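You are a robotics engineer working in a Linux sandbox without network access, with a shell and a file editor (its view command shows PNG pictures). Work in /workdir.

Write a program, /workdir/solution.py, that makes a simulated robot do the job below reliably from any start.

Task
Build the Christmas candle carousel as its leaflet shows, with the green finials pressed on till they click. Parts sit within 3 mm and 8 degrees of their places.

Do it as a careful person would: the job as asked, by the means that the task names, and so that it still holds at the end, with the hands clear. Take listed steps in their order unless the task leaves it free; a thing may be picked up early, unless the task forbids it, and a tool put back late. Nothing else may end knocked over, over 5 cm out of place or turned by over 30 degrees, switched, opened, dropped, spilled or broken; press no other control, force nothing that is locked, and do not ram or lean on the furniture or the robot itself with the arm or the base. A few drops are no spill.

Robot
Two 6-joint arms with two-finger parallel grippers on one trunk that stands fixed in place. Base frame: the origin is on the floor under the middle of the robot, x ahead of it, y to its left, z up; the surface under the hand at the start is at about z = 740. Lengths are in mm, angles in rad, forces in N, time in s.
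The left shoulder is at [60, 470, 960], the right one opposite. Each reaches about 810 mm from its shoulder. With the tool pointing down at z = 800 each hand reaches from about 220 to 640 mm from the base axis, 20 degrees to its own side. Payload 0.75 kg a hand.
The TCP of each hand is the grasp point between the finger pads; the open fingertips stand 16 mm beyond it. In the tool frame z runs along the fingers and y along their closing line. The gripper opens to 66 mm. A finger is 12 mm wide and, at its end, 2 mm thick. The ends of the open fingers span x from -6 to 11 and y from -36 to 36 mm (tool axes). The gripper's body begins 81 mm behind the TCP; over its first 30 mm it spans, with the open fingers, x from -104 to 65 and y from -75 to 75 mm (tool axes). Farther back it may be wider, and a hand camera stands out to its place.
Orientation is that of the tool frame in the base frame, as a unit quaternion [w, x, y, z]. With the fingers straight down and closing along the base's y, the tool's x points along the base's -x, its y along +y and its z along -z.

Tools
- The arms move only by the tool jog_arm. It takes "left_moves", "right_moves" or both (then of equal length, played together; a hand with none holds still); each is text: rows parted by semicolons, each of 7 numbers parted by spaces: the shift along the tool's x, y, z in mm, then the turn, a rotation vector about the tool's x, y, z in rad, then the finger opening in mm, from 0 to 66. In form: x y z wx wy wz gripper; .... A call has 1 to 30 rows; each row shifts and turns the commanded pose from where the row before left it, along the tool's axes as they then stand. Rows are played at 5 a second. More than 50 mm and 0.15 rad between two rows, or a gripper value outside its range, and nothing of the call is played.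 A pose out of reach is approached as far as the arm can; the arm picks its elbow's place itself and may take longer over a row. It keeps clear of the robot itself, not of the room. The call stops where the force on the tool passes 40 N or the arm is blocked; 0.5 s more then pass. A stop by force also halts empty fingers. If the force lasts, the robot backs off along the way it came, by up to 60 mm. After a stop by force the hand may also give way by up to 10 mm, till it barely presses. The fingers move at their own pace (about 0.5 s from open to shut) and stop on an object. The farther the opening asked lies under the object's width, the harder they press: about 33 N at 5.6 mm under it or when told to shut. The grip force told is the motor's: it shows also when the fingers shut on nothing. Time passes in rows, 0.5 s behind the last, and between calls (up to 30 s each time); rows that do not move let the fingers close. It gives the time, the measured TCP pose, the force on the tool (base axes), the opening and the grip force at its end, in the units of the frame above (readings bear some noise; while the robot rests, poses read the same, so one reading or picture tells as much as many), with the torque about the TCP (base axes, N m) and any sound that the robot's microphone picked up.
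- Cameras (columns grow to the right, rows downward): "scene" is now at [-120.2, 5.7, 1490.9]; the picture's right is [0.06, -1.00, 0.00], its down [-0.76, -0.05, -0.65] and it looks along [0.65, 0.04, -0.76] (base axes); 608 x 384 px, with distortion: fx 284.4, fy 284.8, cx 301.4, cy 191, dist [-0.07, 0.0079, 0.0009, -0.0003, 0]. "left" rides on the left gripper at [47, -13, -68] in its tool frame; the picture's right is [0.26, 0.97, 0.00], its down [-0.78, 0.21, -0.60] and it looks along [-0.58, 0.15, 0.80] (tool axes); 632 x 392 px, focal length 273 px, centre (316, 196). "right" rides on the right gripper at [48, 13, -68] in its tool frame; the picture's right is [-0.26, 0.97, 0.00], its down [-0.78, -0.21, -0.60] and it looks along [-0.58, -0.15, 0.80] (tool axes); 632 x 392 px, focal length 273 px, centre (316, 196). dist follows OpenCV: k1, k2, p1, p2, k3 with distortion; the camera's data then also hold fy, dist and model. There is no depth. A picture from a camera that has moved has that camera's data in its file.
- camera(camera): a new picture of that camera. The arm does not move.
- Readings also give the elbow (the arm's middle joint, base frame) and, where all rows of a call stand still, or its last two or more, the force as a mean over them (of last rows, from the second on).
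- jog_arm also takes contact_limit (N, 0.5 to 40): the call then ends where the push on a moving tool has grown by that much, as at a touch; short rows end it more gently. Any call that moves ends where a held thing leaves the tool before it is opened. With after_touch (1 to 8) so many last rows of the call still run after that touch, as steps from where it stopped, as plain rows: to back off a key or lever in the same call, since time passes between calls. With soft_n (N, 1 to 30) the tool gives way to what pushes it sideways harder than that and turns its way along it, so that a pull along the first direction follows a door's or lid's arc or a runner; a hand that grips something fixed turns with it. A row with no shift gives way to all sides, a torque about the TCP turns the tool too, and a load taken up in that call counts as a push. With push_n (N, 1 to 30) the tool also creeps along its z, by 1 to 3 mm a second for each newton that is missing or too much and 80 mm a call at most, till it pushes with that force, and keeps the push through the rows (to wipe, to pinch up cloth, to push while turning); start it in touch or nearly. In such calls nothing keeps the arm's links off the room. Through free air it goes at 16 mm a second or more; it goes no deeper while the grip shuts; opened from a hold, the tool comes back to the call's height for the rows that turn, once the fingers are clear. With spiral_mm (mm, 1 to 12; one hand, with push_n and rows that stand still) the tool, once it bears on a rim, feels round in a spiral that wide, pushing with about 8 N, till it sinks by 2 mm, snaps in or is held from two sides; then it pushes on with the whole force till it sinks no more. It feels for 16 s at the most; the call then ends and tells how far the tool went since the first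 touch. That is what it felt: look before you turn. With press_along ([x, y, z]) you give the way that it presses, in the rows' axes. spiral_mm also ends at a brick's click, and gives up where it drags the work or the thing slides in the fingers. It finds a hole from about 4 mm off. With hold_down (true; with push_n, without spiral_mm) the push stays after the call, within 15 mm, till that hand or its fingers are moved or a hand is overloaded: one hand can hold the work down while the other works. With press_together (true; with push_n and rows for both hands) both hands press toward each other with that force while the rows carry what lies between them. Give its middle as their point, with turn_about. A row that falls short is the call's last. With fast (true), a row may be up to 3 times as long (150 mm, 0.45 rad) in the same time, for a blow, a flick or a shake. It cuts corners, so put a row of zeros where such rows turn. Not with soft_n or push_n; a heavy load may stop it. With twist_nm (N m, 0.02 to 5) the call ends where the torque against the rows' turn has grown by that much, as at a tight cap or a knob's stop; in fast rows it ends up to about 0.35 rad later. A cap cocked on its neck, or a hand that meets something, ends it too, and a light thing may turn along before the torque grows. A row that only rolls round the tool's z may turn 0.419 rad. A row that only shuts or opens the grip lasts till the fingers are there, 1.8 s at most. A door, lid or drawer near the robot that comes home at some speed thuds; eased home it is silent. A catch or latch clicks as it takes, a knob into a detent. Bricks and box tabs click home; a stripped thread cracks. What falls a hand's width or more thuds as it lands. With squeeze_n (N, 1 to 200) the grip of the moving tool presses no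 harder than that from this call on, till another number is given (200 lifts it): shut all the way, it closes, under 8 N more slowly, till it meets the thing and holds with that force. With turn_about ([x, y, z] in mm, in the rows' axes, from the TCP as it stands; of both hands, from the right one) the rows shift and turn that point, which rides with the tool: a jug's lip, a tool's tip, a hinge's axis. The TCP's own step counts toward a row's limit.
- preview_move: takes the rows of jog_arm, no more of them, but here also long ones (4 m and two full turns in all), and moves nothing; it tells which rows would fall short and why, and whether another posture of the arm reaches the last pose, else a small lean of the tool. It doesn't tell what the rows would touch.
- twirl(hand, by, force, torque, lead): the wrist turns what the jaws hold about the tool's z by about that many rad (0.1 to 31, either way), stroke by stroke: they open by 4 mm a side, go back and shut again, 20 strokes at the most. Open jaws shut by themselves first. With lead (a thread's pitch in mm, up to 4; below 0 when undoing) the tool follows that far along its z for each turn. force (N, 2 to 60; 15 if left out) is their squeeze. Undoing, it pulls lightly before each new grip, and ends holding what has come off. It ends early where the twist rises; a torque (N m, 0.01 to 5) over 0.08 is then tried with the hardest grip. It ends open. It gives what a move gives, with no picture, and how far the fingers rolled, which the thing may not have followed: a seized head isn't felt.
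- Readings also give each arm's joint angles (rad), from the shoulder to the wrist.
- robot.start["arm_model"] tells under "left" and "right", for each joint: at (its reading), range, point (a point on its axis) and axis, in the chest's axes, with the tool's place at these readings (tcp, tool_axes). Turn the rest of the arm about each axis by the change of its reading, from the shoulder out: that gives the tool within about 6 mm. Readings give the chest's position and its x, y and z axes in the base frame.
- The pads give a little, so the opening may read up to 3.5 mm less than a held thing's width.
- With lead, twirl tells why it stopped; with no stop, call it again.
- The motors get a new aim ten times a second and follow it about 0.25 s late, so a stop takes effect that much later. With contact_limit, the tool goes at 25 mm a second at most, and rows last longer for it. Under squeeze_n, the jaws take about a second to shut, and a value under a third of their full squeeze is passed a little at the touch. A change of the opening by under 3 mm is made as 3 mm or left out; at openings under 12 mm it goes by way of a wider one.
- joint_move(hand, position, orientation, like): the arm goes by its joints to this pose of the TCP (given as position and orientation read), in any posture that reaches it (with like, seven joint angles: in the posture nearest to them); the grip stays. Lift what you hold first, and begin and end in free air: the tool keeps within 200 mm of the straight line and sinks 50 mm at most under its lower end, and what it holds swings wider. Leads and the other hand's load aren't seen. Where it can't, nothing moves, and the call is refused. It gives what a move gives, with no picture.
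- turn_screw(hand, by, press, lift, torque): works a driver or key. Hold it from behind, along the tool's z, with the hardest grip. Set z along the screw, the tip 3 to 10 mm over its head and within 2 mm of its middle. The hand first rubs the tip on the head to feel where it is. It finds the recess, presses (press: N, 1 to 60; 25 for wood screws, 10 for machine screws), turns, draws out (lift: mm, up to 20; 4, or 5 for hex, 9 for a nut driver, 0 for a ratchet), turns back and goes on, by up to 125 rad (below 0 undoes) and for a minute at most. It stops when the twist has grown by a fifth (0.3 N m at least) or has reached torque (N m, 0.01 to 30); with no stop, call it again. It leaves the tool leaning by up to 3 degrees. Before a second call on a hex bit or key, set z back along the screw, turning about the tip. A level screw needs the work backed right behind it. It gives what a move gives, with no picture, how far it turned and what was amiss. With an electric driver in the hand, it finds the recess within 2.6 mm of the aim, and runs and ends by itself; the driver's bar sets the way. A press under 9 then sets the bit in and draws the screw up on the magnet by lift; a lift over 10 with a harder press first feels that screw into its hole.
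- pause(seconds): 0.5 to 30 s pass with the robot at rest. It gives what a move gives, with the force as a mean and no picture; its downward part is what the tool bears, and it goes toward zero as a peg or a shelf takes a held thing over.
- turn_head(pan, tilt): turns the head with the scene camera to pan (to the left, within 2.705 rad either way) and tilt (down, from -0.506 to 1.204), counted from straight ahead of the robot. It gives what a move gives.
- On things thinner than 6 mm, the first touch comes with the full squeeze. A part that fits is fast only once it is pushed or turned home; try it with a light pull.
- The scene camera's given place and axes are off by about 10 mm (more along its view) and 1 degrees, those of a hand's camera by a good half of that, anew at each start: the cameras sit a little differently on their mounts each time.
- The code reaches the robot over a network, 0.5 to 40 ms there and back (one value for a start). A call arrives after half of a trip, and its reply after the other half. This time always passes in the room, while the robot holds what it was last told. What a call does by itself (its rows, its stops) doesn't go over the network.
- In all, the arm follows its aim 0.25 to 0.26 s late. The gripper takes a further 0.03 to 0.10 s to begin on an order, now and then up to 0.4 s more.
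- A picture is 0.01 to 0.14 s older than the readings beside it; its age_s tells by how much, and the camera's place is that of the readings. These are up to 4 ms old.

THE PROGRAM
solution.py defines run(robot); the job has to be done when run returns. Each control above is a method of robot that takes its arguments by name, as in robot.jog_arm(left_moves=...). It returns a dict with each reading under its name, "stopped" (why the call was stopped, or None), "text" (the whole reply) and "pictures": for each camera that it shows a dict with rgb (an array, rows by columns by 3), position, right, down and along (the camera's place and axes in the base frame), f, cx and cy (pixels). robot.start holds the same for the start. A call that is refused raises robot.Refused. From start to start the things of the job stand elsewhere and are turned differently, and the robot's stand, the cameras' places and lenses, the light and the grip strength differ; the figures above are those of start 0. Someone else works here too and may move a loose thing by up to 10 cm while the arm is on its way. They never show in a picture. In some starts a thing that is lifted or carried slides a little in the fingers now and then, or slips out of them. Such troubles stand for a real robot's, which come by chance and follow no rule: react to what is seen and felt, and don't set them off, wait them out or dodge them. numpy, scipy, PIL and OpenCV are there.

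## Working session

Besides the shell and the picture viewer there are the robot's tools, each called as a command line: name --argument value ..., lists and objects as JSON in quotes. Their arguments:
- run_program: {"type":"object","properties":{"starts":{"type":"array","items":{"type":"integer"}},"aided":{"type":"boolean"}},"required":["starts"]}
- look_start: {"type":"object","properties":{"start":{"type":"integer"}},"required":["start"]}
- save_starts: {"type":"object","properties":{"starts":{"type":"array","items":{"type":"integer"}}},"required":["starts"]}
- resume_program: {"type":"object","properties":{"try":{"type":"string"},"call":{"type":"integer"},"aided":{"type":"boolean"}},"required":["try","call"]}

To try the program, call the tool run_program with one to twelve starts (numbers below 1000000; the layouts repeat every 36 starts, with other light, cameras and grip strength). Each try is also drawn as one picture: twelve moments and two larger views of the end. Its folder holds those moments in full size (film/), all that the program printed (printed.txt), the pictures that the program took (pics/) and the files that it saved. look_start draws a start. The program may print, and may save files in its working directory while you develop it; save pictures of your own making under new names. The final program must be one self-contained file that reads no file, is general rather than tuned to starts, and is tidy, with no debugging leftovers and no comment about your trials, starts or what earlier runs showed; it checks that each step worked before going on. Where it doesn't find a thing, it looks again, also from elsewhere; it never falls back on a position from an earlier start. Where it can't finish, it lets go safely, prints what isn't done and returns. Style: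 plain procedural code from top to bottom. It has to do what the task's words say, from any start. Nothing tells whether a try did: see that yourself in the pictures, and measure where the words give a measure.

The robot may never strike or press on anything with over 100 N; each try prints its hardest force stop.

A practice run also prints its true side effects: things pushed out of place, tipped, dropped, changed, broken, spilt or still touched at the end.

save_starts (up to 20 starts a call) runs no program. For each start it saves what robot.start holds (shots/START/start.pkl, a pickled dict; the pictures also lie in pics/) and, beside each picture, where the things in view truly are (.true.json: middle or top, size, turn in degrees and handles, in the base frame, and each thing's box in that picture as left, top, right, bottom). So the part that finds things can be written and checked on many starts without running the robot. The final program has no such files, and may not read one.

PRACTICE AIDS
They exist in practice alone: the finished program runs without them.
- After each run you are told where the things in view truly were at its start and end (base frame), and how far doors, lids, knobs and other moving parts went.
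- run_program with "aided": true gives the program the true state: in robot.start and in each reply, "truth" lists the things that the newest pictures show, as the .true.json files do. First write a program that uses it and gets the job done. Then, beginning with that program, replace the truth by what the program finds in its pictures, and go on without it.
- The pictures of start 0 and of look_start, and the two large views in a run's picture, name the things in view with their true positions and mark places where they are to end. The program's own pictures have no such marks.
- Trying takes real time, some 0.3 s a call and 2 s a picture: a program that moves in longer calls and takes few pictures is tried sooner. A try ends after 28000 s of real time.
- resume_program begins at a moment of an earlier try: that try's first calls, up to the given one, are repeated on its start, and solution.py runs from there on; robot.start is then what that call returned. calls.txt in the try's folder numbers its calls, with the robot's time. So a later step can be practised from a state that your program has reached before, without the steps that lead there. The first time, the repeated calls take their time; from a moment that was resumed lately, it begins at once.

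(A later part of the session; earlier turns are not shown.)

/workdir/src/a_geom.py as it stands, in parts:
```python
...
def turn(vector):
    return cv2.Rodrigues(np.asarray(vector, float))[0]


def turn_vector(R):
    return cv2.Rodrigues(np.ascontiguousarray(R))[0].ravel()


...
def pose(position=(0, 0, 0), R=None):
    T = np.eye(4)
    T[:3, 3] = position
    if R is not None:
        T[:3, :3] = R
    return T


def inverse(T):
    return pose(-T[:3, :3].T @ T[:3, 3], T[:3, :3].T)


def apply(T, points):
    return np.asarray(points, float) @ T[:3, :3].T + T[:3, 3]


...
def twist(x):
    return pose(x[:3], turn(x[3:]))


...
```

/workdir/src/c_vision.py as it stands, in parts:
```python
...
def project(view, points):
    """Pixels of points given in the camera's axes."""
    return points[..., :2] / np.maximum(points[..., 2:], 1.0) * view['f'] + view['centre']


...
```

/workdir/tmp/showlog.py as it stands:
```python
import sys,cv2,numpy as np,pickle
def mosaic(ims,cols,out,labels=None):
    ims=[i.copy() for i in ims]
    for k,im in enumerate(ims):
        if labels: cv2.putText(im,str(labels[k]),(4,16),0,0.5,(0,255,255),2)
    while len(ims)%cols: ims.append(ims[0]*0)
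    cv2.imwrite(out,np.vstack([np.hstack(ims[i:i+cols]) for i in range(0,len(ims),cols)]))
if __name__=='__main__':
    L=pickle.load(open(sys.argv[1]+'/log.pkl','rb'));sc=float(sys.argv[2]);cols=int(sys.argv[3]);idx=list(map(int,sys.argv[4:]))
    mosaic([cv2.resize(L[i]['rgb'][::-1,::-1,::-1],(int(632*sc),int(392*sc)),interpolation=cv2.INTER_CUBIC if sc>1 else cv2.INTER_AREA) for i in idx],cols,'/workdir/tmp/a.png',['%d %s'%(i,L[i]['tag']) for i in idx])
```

View /workdir/tmp/a.png

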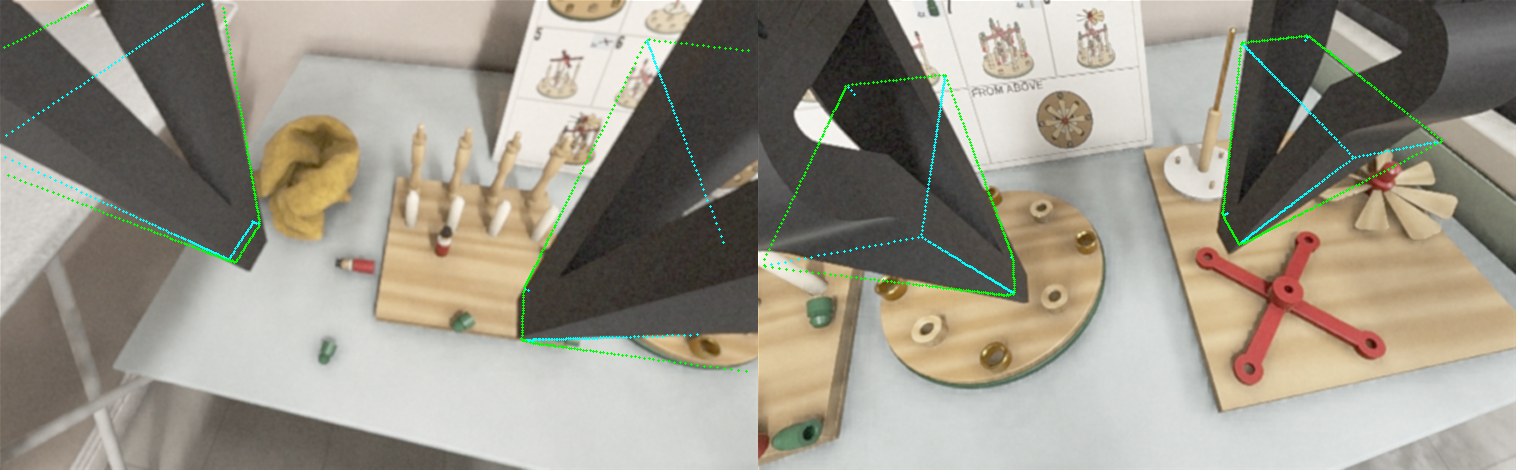

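```bash
cd /workdir/dev; export OMP_NUM_THREADS=1; cat > g_fing.py <<'E'
from common import *
CAM={h:pose([48.8,-12.5*s,-67.7],turn(turn_vector(np.array([[0.257*s,0.966,0],[-0.776,0.206*s,-0.596],[-0.576,0.153*s,0.803]]).T))) for h,s in(('left',1),('right',-1))}
def feats(rgb):
    g=cv2.GaussianBlur(rgb,(0,0),.8).astype(int)
    dark=((g.max(2)<62)&(g.max(2)-g.min(2)<20)).astype(np.uint8)
    C=sorted([c[:,0] for c in cv2.findContours(dark,cv2.RETR_EXTERNAL,cv2.CHAIN_APPROX_NONE)[0] if cv2.contourArea(c)>8000],key=lambda c:c[:,0].mean())
    if len(C)!=2: return
    out=[]
    for c,s in zip(C,(1,-1)):
        k=np.argmax(s*c[:,0]-0.6*c[:,1]);c=np.roll(c,130-k,0)[:260:2];out.append(c[(c[:,1]<388)&(c[:,0]>3)&(c[:,0]<628)])
    return out
V=dict(f=273.4,centre=np.array([315.5,195.5]))
def res(x,y,h,F):
    T=inverse(CAM[h]@twist(y));out=[]
    for s,c in zip((-1,1),F):
        x0,t0,x1,xm1,t1,i1=x
        pts=[(sx*hx,s*(33+(t if o else i)),z) for sx in(-1,1) for o in(0,1) for hx,t,i,z in((x0,t0,0,16),((x1 if sx>0 else xm1),t1,i1,-30))]
        E=ConvexHull(project(V,apply(T,pts))).equations;out.append((c@E[:,:2].T+E[:,2]).max(1)+0.7)
    return np.concatenate(out)
G=[]
for s in range(36):
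    d=pickle.load(open(f'/workdir/shots/{s}/start.pkl','rb'))
    for h in CAM:
        F=feats(d['pictures'][h]['rgb'])
        if F: G.append([h,F,np.zeros(6),s])
x=np.array([6,1,21,21,14,0.]);S=np.array([8,8,15,.01,.01,.01])
for g in G:
    r=least_squares(lambda y:np.r_[res(x,y*S,g[0],g[1])/5,y],g[2]/S,loss='soft_l1');g[2]=r.x*S;g.append(np.std(res(x,g[2],g[0],g[1])))
G=sorted(G,key=lambda g:g[-1])[:24]
def allres(z): return np.concatenate([np.r_[res(z[:6],z[6+6*i:12+6*i]*S,g[0],g[1])/2,z[6+6*i:12+6*i]] for i,g in enumerate(G)])
import scipy.sparse as sp
n=[len(res(x,g[2],g[0],g[1]))+6 for g in G];SP=sp.hstack([np.ones((sum(n),6)),sp.block_diag([np.ones((k,6)) for k in n])])
r=least_squares(allres,np.r_[x,np.concatenate([g[2]/S for g in G])],jac_sparsity=SP,loss='soft_l1',max_nfev=60)
print(r.x[:6],np.median(np.abs(r.fun))*2);Y=r.x[6:].reshape(-1,6)*S*[1,1,1,1e3,1e3,1e3];print(Y.mean(0),Y.std(0));print([(g[0],g[3],y) for g,y in zip(G,Y) if g[3]<3])
E
time python3 g_fing.py
```

```text
[ 4.73  1.34 17.92 23.11 13.79  5.45] 0.5693733782254355
[  2.95   3.04   8.78  -5.86 -32.53   2.37] [ 13.84   5.21  11.83  60.57 161.11  15.45]
[('right', 0, array([ -0.45,  -0.16, -10.05,   1.93, -12.43,  11.33])), ('right', 2, array([  39.89,   -6.1 ,   29.52, -154.16, -391.55,  -56.19]))]
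real	0m5.586s
user	0m5.483s
sys	0m0.116s
```

```bash
cd /workdir/dev; export OMP_NUM_THREADS=1; python3 - <<'E'
s=open('g_fing.py').read().split("x=np.array([6,1,21")[0]
s+='''
x=np.array([5.5,1,20,21,14,2.]);S=np.array([8,8,15,.01,.01,.01])
rob=lambda r,k: np.sign(r)*np.sqrt(np.log1p((r/k)**2))
import scipy.sparse as sp
G0=G
for rnd in range(3):
  for g in G0:
    r=least_squares(lambda y:np.r_[rob(res(x,y*S,g[0],g[1]),8)/2,y],np.zeros(6));g[2]=r.x*S;g[4:]=[np.percentile(np.abs(res(x,g[2],g[0],g[1])),90)]
  G=sorted(G0,key=lambda g:g[-1])[:24]
  def allres(z): return np.concatenate([np.r_[rob(res(z[:6],z[6+6*i:12+6*i]*S,g[0],g[1]),1)/3,z[6+6*i:12+6*i]] for i,g in enumerate(G)])
  n=[len(res(x,g[2],g[0],g[1]))+6 for g in G];SP=sp.hstack([np.ones((sum(n),6)),sp.block_diag([np.ones((k,6)) for k in n])])
  r=least_squares(allres,np.r_[x,np.concatenate([g[2]/S for g in G])],jac_sparsity=SP,max_nfev=60,x_scale='jac');x=r.x[:6]
  print(len(G0),r.x[:6],np.percentile(np.abs(r.fun),[50,90])*3);Y=r.x[6:].reshape(-1,6)*S*[1,1,1,1e3,1e3,1e3];print(Y.mean(0),Y.std(0))
print([(g[0],g[3],y) for g,y in zip(G,Y) if g[3]<1])
'''
open('g_fing.py','w').write(s)
E
time python3 g_fing.py
```

```text
64 [ 4.73  1.47 14.68 20.37 20.42  3.77] [0.32 0.87]
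[ 0.03  3.37  5.26 -0.42 -0.23  0.13] [3.57 3.1  6.45 3.97 2.08 5.  ]
64 [ 4.73  1.48 14.69 20.37 20.41  3.77] [0.32 0.87]
[ 0.03  3.38  5.26 -0.41 -0.23  0.14] [3.57 3.1  6.45 3.97 2.08 5.  ]
64 [ 4.73  1.48 14.69 20.37 20.41  3.77] [0.32 0.87]
[ 0.03  3.38  5.26 -0.41 -0.23  0.14] [3.57 3.1  6.45 3.97 2.08 5.  ]
[('right', 0, array([-1.91,  0.04, -9.6 ,  3.31, -1.34,  3.7 ]))]
real	0m6.475s
user	0m6.413s
sys	0m0.095s
```

```bash
cd /workdir/dev; export OMP_NUM_THREADS=1; cat > g_fing2.py <<'E'
exec(open('g_fing.py').read().split('G=[]')[0])
A=pickle.load(open('/workdir/runs/007_start0/log.pkl','rb'))
ims=[];obs=[]
for p in [A[13]]+A[27:32]:
    g=cv2.GaussianBlur(p['rgb'],(0,0),.6).astype(int)
    dark=((g.max(2)<85)&(g.max(2)-g.min(2)<25)).astype(np.uint8)
    im=(255*(p['rgb'][:,:,::-1]/255)**.45).astype(np.uint8)
    pts=[]
    for c in cv2.findContours(dark,cv2.RETR_EXTERNAL,cv2.CHAIN_APPROX_NONE)[0]:
        if cv2.contourArea(c)>8000: pts.append([tuple(map(int,a)) for a in cv2.approxPolyDP(c,1.5,True)[:,0]])
    print(p['width'],[[a for a in P if a[1]<210] for P in pts])
    ims.append(im[60:,100:532])
mosaic(ims,3,'/workdir/tmp/a.png')
E
python3 g_fing2.py
```

```text
66.0 [[(426, 166), (422, 166), (408, 189), (409, 201), (406, 201), (403, 205), (402, 202), (400, 204), (402, 208), (398, 208)], [(200, 110), (178, 109), (0, 115), (200, 140)]]
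50.0 [[(347, 183), (388, 168), (394, 170), (387, 185), (416, 169), (415, 165), (418, 163), (458, 163), (424, 162), (409, 164), (403, 160), (398, 160), (393, 167), (366, 174)], [(229, 117), (0, 132), (227, 150)]]
30.0 [[(368, 152), (355, 180), (358, 183), (359, 191), (347, 199), (356, 208), (401, 171), (400, 168), (406, 165), (444, 162), (394, 166)], [(266, 127), (261, 125), (0, 163), (260, 160)]]
18.0 [[(348, 149), (339, 173), (340, 185), (338, 188), (342, 203), (392, 174), (389, 169), (394, 166), (421, 162), (454, 162), (415, 162), (384, 168), (353, 148)], [(287, 132), (279, 131), (85, 170), (33, 183), (0, 186), (281, 161)]]
10.0 [[(336, 144), (327, 170), (327, 193), (325, 196), (328, 199), (383, 174), (383, 171), (387, 168), (427, 162), (460, 163), (416, 162), (379, 170)], [(300, 135), (295, 134), (118, 178), (104, 184), (63, 194), (32, 196), (0, 191), (293, 167)]]
0.0 [[(0, 200), (371, 177), (372, 173), (418, 162), (473, 164), (444, 161), (413, 162), (367, 173), (321, 140), (315, 139), (149, 199), (145, 197), (144, 188), (137, 179), (120, 177), (133, 181), (132, 183), (137, 195), (141, 199), (41, 199), (15, 198)]]
```

View /workdir/tmp/a.png

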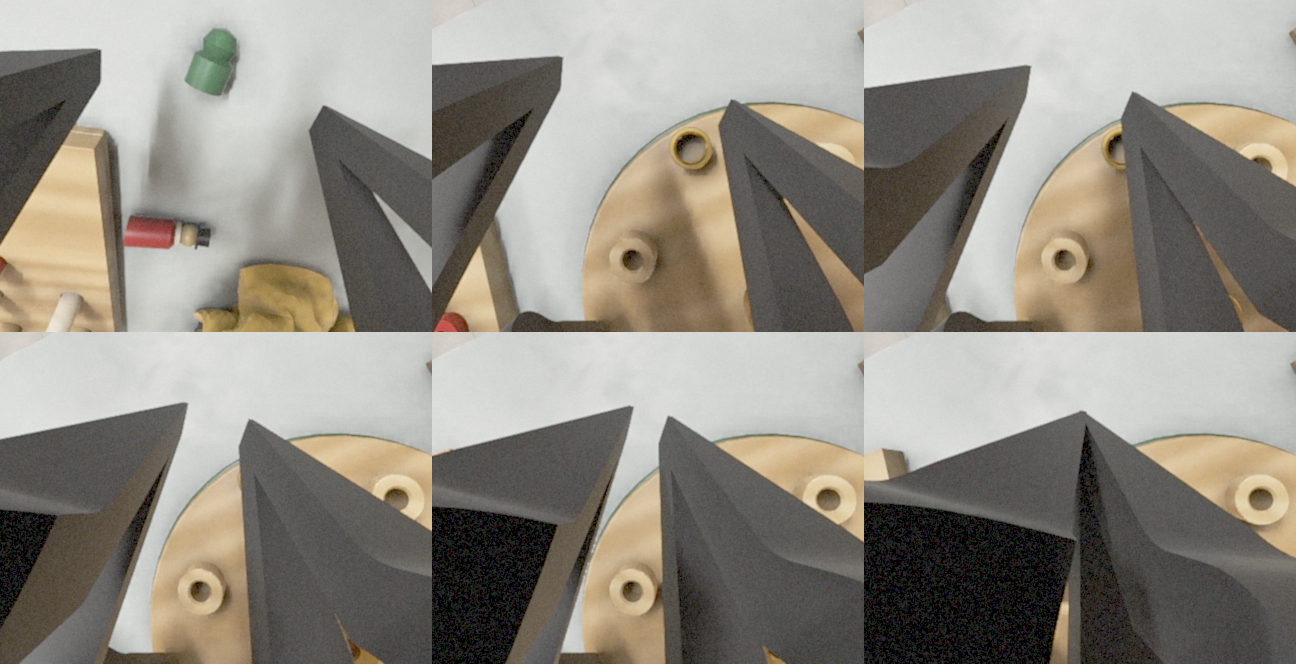

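```bash
cd /workdir && ls -la . src dev tmp runs && cat src/a_geom.py src/b_shapes.py
```

```text
.:
total 48
drwxr-xr-x  9 agent agent 4096 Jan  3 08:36 .
drwxr-xr-x 22 root  root  4096 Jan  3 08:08 ..
drwxr-xr-x  2 agent agent 4096 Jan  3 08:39 dev
drwxr-xr-x  2 agent agent 4096 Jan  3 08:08 pics
drwxr-xr-x 11 agent agent 4096 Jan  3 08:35 runs
drwxr-xr-x 38 agent agent 4096 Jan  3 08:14 shots
-rw-r--r--  1 agent agent 7372 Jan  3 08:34 solution.py
drwxr-xr-x  2 agent agent 4096 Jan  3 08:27 src
drwxr-xr-x  3 agent agent 4096 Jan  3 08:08 start0
drwxr-xr-x  2 agent agent 4096 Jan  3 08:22 tmp

dev:
total 56
drwxr-xr-x 2 agent agent 4096 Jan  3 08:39 .
drwxr-xr-x 9 agent agent 4096 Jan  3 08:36 ..
-rw-r--r-- 1 agent agent 6990 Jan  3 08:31 basecams.pkl
-rw-r--r-- 1 agent agent 3880 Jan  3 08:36 common.py
-rw-r--r-- 1 agent agent 1426 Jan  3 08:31 g_arm.py
-rw-r--r-- 1 agent agent 2147 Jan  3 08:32 g_arm2.py
-rw-r--r-- 1 agent agent 1768 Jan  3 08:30 g_base.py
-rw-r--r-- 1 agent agent 2248 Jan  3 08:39 g_fing.py
-rw-r--r-- 1 agent agent  662 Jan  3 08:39 g_fing2.py
-rw-r--r-- 1 agent agent  888 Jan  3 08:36 g_hand.py
-rw-r--r-- 1 agent agent 1129 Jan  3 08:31 g_intr.py
-rw-r--r-- 1 agent agent 2050 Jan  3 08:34 g_parts.py
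-rw-r--r-- 1 agent agent 4094 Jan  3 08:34 g_parts2.py

runs:
total 44
drwxr-xr-x 11 agent agent 4096 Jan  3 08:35 .
drwxr-xr-x  9 agent agent 4096 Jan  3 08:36 ..
drwxr-xr-x  3 agent agent 4096 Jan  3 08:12 002_start1
drwxr-xr-x  4 agent agent 4096 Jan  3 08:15 004_start0
drwxr-xr-x  4 agent agent 4096 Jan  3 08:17 005_start0
drwxr-xr-x  4 agent agent 4096 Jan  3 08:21 006_start0
drwxr-xr-x  4 agent agent 4096 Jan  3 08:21 006_start3
drwxr-xr-x  4 agent agent 4096 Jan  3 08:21 006_start5
drwxr-xr-x  4 agent agent 4096 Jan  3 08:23 007_start0
drwxr-xr-x  4 agent agent 4096 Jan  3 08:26 008_start0
drwxr-xr-x  4 agent agent 4096 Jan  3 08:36 009_start0

src:
total 32
drwxr-xr-x 2 agent agent  4096 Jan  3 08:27 .
drwxr-xr-x 9 agent agent  4096 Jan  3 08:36 ..
-rw-r--r-- 1 agent agent  1787 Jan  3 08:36 a_geom.py
-rw-r--r-- 1 agent agent  2645 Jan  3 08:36 b_shapes.py
-rw-r--r-- 1 agent agent 13017 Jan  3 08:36 c_vision.py

tmp:
total 21548
drwxr-xr-x 2 agent agent    4096 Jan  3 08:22 .
drwxr-xr-x 9 agent agent    4096 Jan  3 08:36 ..
-rw-r--r-- 1 agent agent 1269277 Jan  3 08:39 a.png
-rw-r--r-- 1 agent agent     589 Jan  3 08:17 an1.py
-rw-r--r-- 1 agent agent     980 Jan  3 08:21 an2.py
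-rw-r--r-- 1 agent agent     517 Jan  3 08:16 head0.py
-rw-r--r-- 1 agent agent    1489 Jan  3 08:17 kin.py
-rw-r--r-- 1 agent agent 3378472 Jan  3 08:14 m0.png
-rw-r--r-- 1 agent agent 3659626 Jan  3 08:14 m1.png
-rw-r--r-- 1 agent agent 3362513 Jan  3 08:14 m2.png
-rw-r--r-- 1 agent agent 3568226 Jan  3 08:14 m3.png
-rw-r--r-- 1 agent agent 3304175 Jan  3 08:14 m4.png
-rw-r--r-- 1 agent agent 3472779 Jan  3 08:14 m5.png
-rw-r--r-- 1 agent agent    1118 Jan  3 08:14 mos.py
-rw-r--r-- 1 agent agent    3880 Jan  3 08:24 mot0.py
-rw-r--r-- 1 agent agent     591 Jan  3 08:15 show.py
-rw-r--r-- 1 agent agent     720 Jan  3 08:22 showlog.py
import cv2
import numpy as np
from scipy import ndimage
from scipy.optimize import least_squares
from scipy.spatial import ConvexHull


# ---------------------------------------------------------------- poses

def unit(v):
    v = np.asarray(v, float)
    return v / np.maximum(np.linalg.norm(v, axis=-1, keepdims=True), 1e-12)


def turn(vector):
    return cv2.Rodrigues(np.asarray(vector, float))[0]


def turn_vector(R):
    return cv2.Rodrigues(np.ascontiguousarray(R))[0].ravel()


def rx(a):
    c, s = np.cos(a), np.sin(a)
    return np.array([[1, 0, 0], [0, c, -s], [0, s, c]])


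def ry(a):
    c, s = np.cos(a), np.sin(a)
    return np.array([[c, 0, s], [0, 1, 0], [-s, 0, c]])


def rz(a):
    c, s = np.cos(a), np.sin(a)
    return np.array([[c, -s, 0], [s, c, 0], [0, 0, 1]])


def pose(position=(0, 0, 0), R=None):
    T = np.eye(4)
    T[:3, 3] = position
    if R is not None:
        T[:3, :3] = R
    return T


def inverse(T):
    return pose(-T[:3, :3].T @ T[:3, 3], T[:3, :3].T)


def apply(T, points):
    return np.asarray(points, float) @ T[:3, :3].T + T[:3, 3]


def shifted(T, by):
    return pose(by) @ T


def twist(x):
    return pose(x[:3], turn(x[3:]))


def between(A, B):
    """Shift and turn, in the axes of A, that lead from pose A to pose B."""
    D = inverse(A) @ B
    return np.r_[D[:3, 3], turn_vector(D[:3, :3])]


def along_axis(position, axis):
    """A pose whose z is the given axis and whose y is level."""
    z = unit(axis)
    y = unit([-z[1], z[0], 0]) if abs(z[2]) < 0.99999 else np.array([0.0, 1, 0])
    x = unit(np.cross(y, z))
    return pose(position, np.c_[x, np.cross(z, x), z])


def angle(a, b):
    return np.degrees(np.arccos(np.clip(unit(a) @ unit(b), -1, 1)))


def wrap(a):
    return (a + np.pi) % (2 * np.pi) - np.pi


# ---------------------------------------------------------------- shapes of the parts

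UNKNOWN, WOOD, BRASS, RED, GREEN, WHITE, BLACK, GREY = range(8)
EDGE_NOISE = 1.0


def edge_signs():
    """For two colours: the rgb weights that grow from the first to the second, or zeros if none do."""
    redness, greenness = np.array([1.5, -2.5, 0.5]), np.array([-2.2, 2.2, -0.6])
    warmth, light = np.array([1.5, 0.3, -2.0]), np.array([0.7, 0.7, 0.7])
    signs = np.zeros((8, 8, 3), np.float32)
    for others, colour, sign in (((WOOD, BRASS, GREEN, WHITE, BLACK, GREY, UNKNOWN), RED, redness),
                                 ((WOOD, BRASS, WHITE, GREY, UNKNOWN), GREEN, greenness),
                                 ((WHITE, GREY), WOOD, warmth), ((WHITE, GREY), BRASS, warmth),
                                 ((WOOD, WHITE, GREY), BLACK, -light)):
        for other in others:
            signs[other, colour], signs[colour, other] = sign, -sign
    return signs


EDGE_SIGN = edge_signs()


def make_shape(lathes=(), blocks=()):
    """A shape of upright turned pieces and eight-cornered blocks. A piece is (x, y, profile); its profile runs
    upward on the outside in rows (radius, height), with a colour where a new one begins."""
    cones, rims, lines, corners = [], [], [], []
    for x, y, profile in lathes:
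        paint, last = UNKNOWN, None
        for low, high in zip(profile, profile[1:]):
            (r0, z0), (r1, z1) = low[:2], high[:2]
            paint = low[2] if len(low) > 2 else paint
            facing = unit([z1 - z0, r0 - r1])
            cones.append((x, y, r0, z0, r1, z1 if abs(z1 - z0) > 0.02 else z0 + 0.02, paint))
            if last is not None:
                rims.append((x, y, r0, z0, *last, *facing, len(low) > 2 or last @ facing < 0.6))
            last = facing
            corners += [(x - r1, y - r1, z1), (x + r1, y + r1, z1)]
    solids = []
    for points, paint in blocks:
        lines += [np.r_[points[i], points[i + step]] for i in range(8) for step in (1, 2, 4) if not i & step]
        corners += list(points)
        solids.append((ConvexHull(points).equations, paint))
    low, high = np.min(corners, 0), np.max(corners, 0)
    return dict(cones=np.reshape(cones, (-1, 7)), rims=np.reshape(rims, (-1, 9)), lines=np.reshape(lines, (-1, 6)),
                blocks=solids, middle=(low + high) / 2, reach=np.linalg.norm(high - low) / 2)


def box(xs, ys, zs):
    return np.array([(x, y, z) for x in xs for y in ys for z in zs], float)


def ring(radius, count, first=0.0):
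    a = np.radians(first) + np.arange(count) * 2 * np.pi / count
    return np.c_[np.cos(a), np.sin(a)] * radius
```

```bash
cd /workdir && cat src/c_vision.py dev/common.py
```

```text
# ---------------------------------------------------------------- fitting shapes to pictures

def node(T, shape=None, parent=None, **more):
    """A thing or a camera: its pose T counts from its parent's."""
    return dict(T=T, shape=shape, parent=parent, **more)


def world(item):
    return item['T'] if item['parent'] is None else world(item['parent']) @ item['T']


def lineage(item):
    return [] if item is None else [item] + lineage(item['parent'])


def project(view, points):
    """Pixels of points given in the camera's axes."""
    return points[..., :2] / np.maximum(points[..., 2:], 1.0) * view['f'] + view['centre']


def sight(view, pixels):
    """Directions, in the camera's axes, in which pixels look."""
    flat = (np.asarray(pixels, float) - view['centre']) / view['f']
    return unit(np.concatenate([flat, np.ones(flat.shape[:-1] + (1,))], -1))


def lookup(image, pixels, outside=0):
    """Values of an image at a 2-d array of pixels."""
    return cv2.remap(image, pixels.astype(np.float32), None, cv2.INTER_LINEAR,
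                     borderMode=cv2.BORDER_CONSTANT, borderValue=(outside,) * 4)


def cast(shape, eye, rays):
    """Distance and colour of what rays from the eye meet first, all in the shape's axes."""
    depth = np.full(len(rays), np.inf)
    colour = np.full(len(rays), UNKNOWN)
    if len(shape['cones']):
        x, y, r0, z0, r1, z1, paint = shape['cones'].T
        middle = np.c_[x, y, (z0 + z1) / 2] - eye
        reach = np.maximum(r0, r1) ** 2 + (z1 - z0) ** 2 / 4
        i, j = np.nonzero((middle ** 2).sum(1) - (rays @ middle.T) ** 2 < reach)
        d, slope = rays[i], ((r1 - r0) / (z1 - z0))[j]
        ex, ey, er = eye[0] - x[j], eye[1] - y[j], r0[j] + slope * (eye[2] - z0[j])
        a = d[:, 0] ** 2 + d[:, 1] ** 2 - (slope * d[:, 2]) ** 2 + 1e-14
        b = ex * d[:, 0] + ey * d[:, 1] - er * slope * d[:, 2]
        square = b * b - a * (ex * ex + ey * ey - er * er)
        t = (np.sqrt(np.abs(square)) * [[-1], [1]] - b) / a
        share = (eye[2] + t * d[:, 2] - z0[j]) / (z1 - z0)[j]
        t = np.where((square > 0) & (share >= 0) & (share <= 1) & (t > 0), t, np.inf).min(0)
        order = np.argsort(-t)[np.isinf(t).sum():]
        depth[i[order]], colour[i[order]] = t[order], paint[j[order]]
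    for planes, paint in shape['blocks']:
        rate = rays @ planes[:, :3].T + 1e-12
        t = -(planes[:, :3] @ eye + planes[:, 3]) / rate
        enter, leave = np.where(rate < 0, t, -np.inf).max(1), np.where(rate > 0, t, np.inf).min(1)
        hit = (enter < leave) & (enter > 0) & (enter < depth)
        depth[hit], colour[hit] = enter[hit], paint
    return depth, colour


def cast_all(view, things, rays):
    """Distance, colour and number of the thing that each of a camera's rays meets first."""
    depth = np.full(len(rays), np.inf)
    colour, owner = np.full(len(rays), UNKNOWN), np.full(len(rays), -1)
    camera = world(view)
    for number, thing in enumerate(things):
        T = inverse(world(thing)) @ camera
        local = rays @ T[:3, :3].T
        middle = thing['shape']['middle'] - T[:3, 3]
        near = np.nonzero(middle @ middle - (local @ middle) ** 2 < thing['shape']['reach'] ** 2)[0]
        if len(near):
            t, paint = cast(thing['shape'], T[:3, 3], local[near])
            first = t < depth[near]
            depth[near[first]], colour[near[first]], owner[near[first]] = t[first], paint[first], number
    return depth, colour, owner


def spread(counts):
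    """For runs of the given lengths: each member's run, and its place from 0 to 1 in that run."""
    run = np.repeat(np.arange(len(counts)), counts)
    return run, (np.arange(len(run)) - (np.cumsum(counts) - counts)[run] + 0.5) / counts[run]


def outline(shape, eye, spacing):
    """Points and tangents on all lines of a shape that may show as edges from the eye."""
    lines = shape['lines']
    if len(shape['cones']):
        x, y, r0, z0, r1, z1 = shape['cones'].T[:6]
        cosine = (r0 + (r1 - r0) / (z1 - z0) * (eye[2] - z0)) / (np.hypot(eye[0] - x, eye[1] - y) + 1e-9)
        grazed = (np.abs(cosine) < 1) & (z1 > z0 + 0.1)
        for sign in (-1, 1):
            a = np.arctan2(eye[1] - y, eye[0] - x) + sign * np.arccos(np.clip(cosine, -1, 1))
            c, s = np.cos(a), np.sin(a)
            lines = np.r_[lines, np.c_[x + r0 * c, y + r0 * s, z0, x + r1 * c, y + r1 * s, z1][grazed]]
    span = lines[:, 3:] - lines[:, :3]
    run, share = spread(np.round(np.linalg.norm(span, axis=1) / spacing).astype(int))
    points, tangents = lines[run, :3] + span[run] * share[:, None], unit(span[run])
    run, share = spread(np.round(2 * np.pi * shape['rims'][:, 2] / spacing).astype(int))
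    x, y, r, z, out0, up0, out1, up1, sharp = shape['rims'][run].T
    c, s = np.cos(2 * np.pi * share), np.sin(2 * np.pi * share)
    out, up = (eye[0] - x) * c + (eye[1] - y) * s - r, eye[2] - z
    front0, front1 = out0 * out + up0 * up > 0, out1 * out + up1 * up > 0
    shows = np.where(sharp > 0, front0 | front1, front0 != front1)
    return (np.r_[points, np.c_[x + r * c, y + r * s, z][shows]],
            np.r_[tangents, np.c_[-s, c, 0 * c][shows]])


def edges_of(view, thing, scene, gap=3.0):
    """The edge points of a thing that a view should show, with the colours on both sides."""
    T = inverse(world(view)) @ world(thing)
    eye = inverse(T)[:3, 3]
    distance = max(np.linalg.norm(thing['shape']['middle'] - eye), 70)
    local, tangents = outline(thing['shape'], eye, gap * distance / view['f'])
    points = apply(T, local)
    pixels = project(view, points)
    keep = (points[:, 2] > 25) & in_sight(view, pixels)
    local, points, pixels = local[keep], points[keep], pixels[keep]
    normals = unit(project(view, points + tangents[keep] @ T[:3, :3].T * 0.05) - pixels)[:, ::-1] * [1, -1]
    depth, colour, owner = cast_all(view, scene, sight(view, np.r_[pixels - normals, pixels + normals]))
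    distance = np.linalg.norm(points, axis=1)
    behind, colour = depth.reshape(2, -1) - distance, colour.reshape(2, -1)
    own = owner.reshape(2, -1) == [other is thing for other in scene].index(True)
    slack = 3 + distance / 60
    keep = (behind.min(0) > -slack) & (own & (np.abs(behind) < slack)).any(0)
    crease = (colour[0] == colour[1]) & (behind.max(0) < slack)
    return dict(local=local[keep], normals=normals[keep], colours=colour.T[keep], crease=crease[keep])


def in_sight(view, pixels):
    height, width = view['free'].shape
    u, v = np.round(np.clip(pixels, -1, 1e4)).astype(int).T
    return view['free'][np.clip(v, 0, height - 1), np.clip(u, 0, width - 1)].T


def edge_strength(change, colours):
    """How well colour changes across edges (edges by places by rgb) agree with the expected colours."""
    size = np.linalg.norm(change, axis=-1)
    expected = EDGE_SIGN[colours[:, 0], colours[:, 1]]
    signed = np.einsum('npc,nc->np', change, expected)
    return np.where(expected.any(1)[:, None], np.clip(signed, 0, size), size)


def find_edges(view, edges, pixels, reach):
    """How far along its normal each edge point's match lies, and how distinct it is."""
    steps = np.arange(-reach - 1, reach + 1.01, 0.5)
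    places = pixels[:, None] + edges['normals'][:, None] * steps[:, None]
    profile = cv2.remap(view['smooth'], places.astype(np.float32), None, cv2.INTER_CUBIC)
    change = (profile[:, 2:] - profile[:, :-2]) / (profile.mean((1, 2), keepdims=True) + 25)
    strength = edge_strength(change, edges['colours'])
    before, here, after = strength[:, :-2], strength[:, 1:-1], strength[:, 2:]
    steps = steps[2:-2]
    merit = np.where((here >= before) & (here > after), np.sqrt(here) * np.exp(-0.7 * (steps / reach) ** 2), 0)
    best = (np.arange(len(pixels)), merit.argmax(1))
    bend = np.minimum(before[best] - 2 * here[best] + after[best], -1e-9)
    offset = steps[best[1]] + np.clip(0.25 * (before[best] - after[best]) / bend, -0.25, 0.25)
    return offset, np.clip((here[best] - 0.03) / 0.12, 0, 1) * (merit[best] > 0)


def fit(views, things, free, scene=(), reaches=(6, 4, 3, 2, 2)):
    """Moves the free nodes, given as (node, spread of shift and turn in its own axes), till
    the edges of the things lie on those in the views. Notes in each thing which share of
    its edges was found, and returns the covariance of the free poses."""
    scene = list(things) + [other for other in scene if not any(other is thing for thing in things)]
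    priors = [item['T'].copy() for item, _ in free]
    stiffness = np.zeros((6 * len(free),) * 2)
    for k, (_, sigma) in enumerate(free):
        sigma = np.asarray(sigma, float)
        stiffness[6 * k:6 * k + 6, 6 * k:6 * k + 6] = np.linalg.inv(sigma if sigma.ndim == 2 else np.diag(sigma ** 2))
    normal = stiffness
    for reach in reaches:
        matches = []
        for view in views:
            for thing in things:
                edges = edges_of(view, thing, scene, 4.0 if reach > 3 else 2.5)
                if len(edges['local']):
                    pixels = project(view, apply(inverse(world(view)) @ world(thing), edges['local']))
                    offset, weight = find_edges(view, edges, pixels, reach)
                    matches.append((view, thing, edges, (pixels * edges['normals']).sum(1) + offset, weight))
        for softness in (0.6, 0.35, 0.25):
            for thing in things:
                thing.update(edge_count=0, edge_hits=0.0, share=0.0)
            normal = stiffness.copy()
            pull = -stiffness @ np.concatenate([between(prior, item['T']) for prior, (item, _) in zip(priors, free)])
            for view, thing, edges, found, weight in matches:
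                to_camera = inverse(world(view))
                points = apply(to_camera @ world(thing), edges['local'])
                n = edges['normals']
                miss = found - (project(view, points) * n).sum(1)
                slope = np.c_[n, -(n * points[:, :2]).sum(1) / points[:, 2]] * view['f'] / points[:, 2:]
                rows = np.zeros((len(n), len(pull)))
                for k, (item, _) in enumerate(free):
                    sign = any(item is a for a in lineage(thing)) - any(item is a for a in lineage(view))
                    if sign:
                        T = to_camera @ world(item)
                        rows[:, 6 * k:6 * k + 3] = sign * slope @ T[:3, :3]
                        rows[:, 6 * k + 3:6 * k + 6] = sign * np.cross(points - T[:3, 3], slope) @ T[:3, :3]
                worth = np.where(edges['crease'], 0.4, 1.0)
                trust = worth * weight / (1 + (miss / (softness * reach)) ** 2) / EDGE_NOISE ** 2
                normal += rows.T @ (rows * trust[:, None])
                pull += rows.T @ (trust * miss)
                thing['edge_count'] += worth.sum()
                thing['edge_hits'] += (worth * np.minimum(2 * weight, 1) * (np.abs(miss) < 1)).sum()
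                thing['share'] = thing['edge_hits'] / thing['edge_count']
            step = np.linalg.solve(normal, pull)
            for k, (item, _) in enumerate(free):
                item['T'] = item['T'] @ twist(step[6 * k:6 * k + 6])
    return np.linalg.inv(normal)


def edge_scores(view, edges, pixels):
    """Mean distinctness of edges at other places (edges by places by 2)."""
    n = edges['normals'].astype(np.float32)[:, None]
    change = lookup(view['across'], pixels) * n[..., :1] + lookup(view['downward'], pixels) * n[..., 1:]
    worth = np.where(edges['crease'], 0.4, 1.0)
    return worth @ np.minimum(edge_strength(change, edges['colours']) / 0.12, 1) / worth.sum()


def best_shift(view, things, scene, reach):
    """The shift in the picture that best lays the things' edges on those seen, and its score."""
    scene = list(things) + [other for other in scene if not any(other is thing for thing in things)]
    steps = np.arange(-reach, reach + 0.1, 1.5)
    shifts = np.stack(np.meshgrid(steps, steps), -1).reshape(-1, 2)
    total, count = np.zeros(len(shifts)), 0
    for thing in things:
        edges = edges_of(view, thing, scene, 5.0)
        if len(edges['local']):
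            pixels = project(view, apply(inverse(world(view)) @ world(thing), edges['local']))
            total += len(pixels) * edge_scores(view, edges, pixels[:, None] + shifts)
            count += len(pixels)
    total = total / max(count, 1) - 0.03 * (shifts ** 2).sum(1) / reach ** 2
    return shifts[total.argmax()], total.max()


def make_view(rgb, f, centre, T, parent=None):
    """A picture with its camera, prepared for the search for edges."""
    image = rgb.astype(np.float32)
    soft = cv2.GaussianBlur(image, (0, 0), 1.2)
    level = cv2.GaussianBlur(image.mean(2), (0, 0), 3)[..., None] + 25
    free = np.zeros(rgb.shape[:2], bool)
    free[4:-4, 4:-4] = True
    return node(T, None, parent, f=f, centre=np.array(centre, float), free=free,
                smooth=cv2.GaussianBlur(image, (0, 0), 0.7),
                across=cv2.Sobel(soft, cv2.CV_32F, 1, 0) / 8 / level,
                downward=cv2.Sobel(soft, cv2.CV_32F, 0, 1) / 8 / level)

import sys,pickle,glob,os,time
sys.path.insert(0,'/workdir/tmp')
for f in ('a_geom','b_shapes','c_vision'): exec(open(f'/workdir/src/{f}.py').read())
np.set_printoptions(precision=2,suppress=True,linewidth=200)
from showlog import mosaic
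def vw(p):
    v=make_view(p['rgb'],p['f'],(p['cx']-.5,p['cy']-.5),pose(p['position'],turn(turn_vector(np.c_[p['right'],p['down'],p['along']]))))
    g=cv2.GaussianBlur(p['rgb'],(0,0),1.5).astype(int)
    dark=((g.max(2)<60)&(g.max(2)-g.min(2)<14)).astype(np.uint8)
    dark=cv2.morphologyEx(dark,cv2.MORPH_OPEN,np.ones((5,5)))
    n,lab,st,_=cv2.connectedComponentsWithStats(dark)
    m=np.isin(lab,[i for i in range(1,n) if st[i,4]>8000]).astype(np.uint8)
    v['free']&=cv2.dilate(m,np.ones((13,13)))==0
    v['rgb']=p['rgb'];v['p']=p
    return v
def draw(v,things,scene=(),sc=2,box=None,flip=True):
    rgb=v['rgb'] if 'rgb' in v else np.clip(v['smooth'],0,255).astype(np.uint8)
    scene=list(things)+[o for o in scene if not any(o is t for t in things)]
    PX=[]
    for t in things:
        e=edges_of(v,t,scene,2.5)
        PX.append((project(v,apply(inverse(world(v))@world(t),e['local'])),e['crease']))
    if box=='auto':
        a=np.concatenate([p for p,_ in PX]);c=(a.min(0)+a.max(0))/2;r=(a.max(0)-a.min(0)).max()/2+8
        x0,y0=c-r;size=(sc,sc);sc=sc/(2*r)
    elif box is not None: x0,y0=box[:2];size=(int(box[2]*sc),int(box[3]*sc))
    else: x0=y0=0;size=(int(rgb.shape[1]*sc),int(rgb.shape[0]*sc))
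    im=cv2.warpAffine(rgb[:,:,::-1],np.array([[sc,0,-x0*sc],[0,sc,-y0*sc]],float),size,flags=cv2.INTER_CUBIC)
    for px,cr in PX:
        for p,c in zip(px,cr): cv2.circle(im,tuple(int(round(k)) for k in (p-[x0,y0])*sc),1,(255,255,0) if c else (0,255,0),-1)
    return im[::-1,::-1].copy() if flip else im
def aim(v,things,scene,reach):
    s,sc=best_shift(v,things,scene,reach)
    c=apply(inverse(world(v))@world(things[0]),things[0]['shape']['middle']);a=unit(c);b=sight(v,project(v,c)+s)
    v['T']=v['T']@pose(R=turn(np.cross(b,a)));return sc
TABLE=node(pose([500,100,730]),make_shape(blocks=[(box((-400,400),(-600,600),(-10,10)),GREY)]))
def shapefit(make,x,groups,iters=6,prior=1.0,reach=2.5,verbose=True):
    """groups: list of (view,thing,scene,node,sigma); one free node per group. Joint fit of shape numbers."""
    names=list(x);val=np.array([x[k] for k in names],float);v0=val.copy()
    from scipy.spatial import cKDTree
    for it in range(iters):
        sh=make(dict(zip(names,val)));alts=[make(dict(zip(names,val+0.05*np.eye(len(val))[k]))) for k in range(len(val))]
        H=np.eye(len(val))/prior**2;g=-(val-v0)/prior**2;rs=[]
        for v,t,scene,nd,sig in groups:
            t['shape']=sh
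            fit([v],[t],[(nd,sig)],scene,reaches=(reach,))
            e=edges_of(v,t,[t]+list(scene),2.0);T=inverse(world(v))@world(t);P=apply(T,e['local']);px=project(v,P)
            off,w=find_edges(v,e,px,reach);w=w/(1+(off/0.6)**2);n=e['normals'];rs.append(t['share'])
            slope=np.c_[n,-(n*P[:,:2]).sum(1)/P[:,2]]*v['f']/P[:,2:]
            Tn=inverse(world(v))@world(nd);Jp=np.c_[slope@Tn[:3,:3],np.cross(P-Tn[:3,3],slope)@Tn[:3,:3]]
            eye=inverse(T)[:3,3];J=[]
            def dis(s):
                q,tg=outline(s,eye,0.3);i=cKDTree(q).query(e['local'])[1];d=q[i]-e['local'];d-=tg[i]*(d*tg[i]).sum(1)[:,None];return ((d@T[:3,:3].T)*slope).sum(1)
            d0=dis(sh)
            for s in alts: J.append(np.clip((dis(s)-d0)/0.05,-8,8))
            J=np.array(J).T;A=Jp.T@(Jp*w[:,None])+np.diag(1/np.array(sig,float)**2);B=Jp.T@(J*w[:,None])
            H+=J.T@(J*w[:,None])-B.T@np.linalg.solve(A,B);g+=J.T@(w*off)-B.T@np.linalg.solve(A,Jp.T@(w*off))
        val+=np.linalg.solve(H,g)
    if verbose: print({k:round(float(a),2) for k,a in zip(names,val)},'share',np.round(rs,2))
    for gr in groups: gr[1]['shape']=make(dict(zip(names,val)))
    return dict(zip(names,val))
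```

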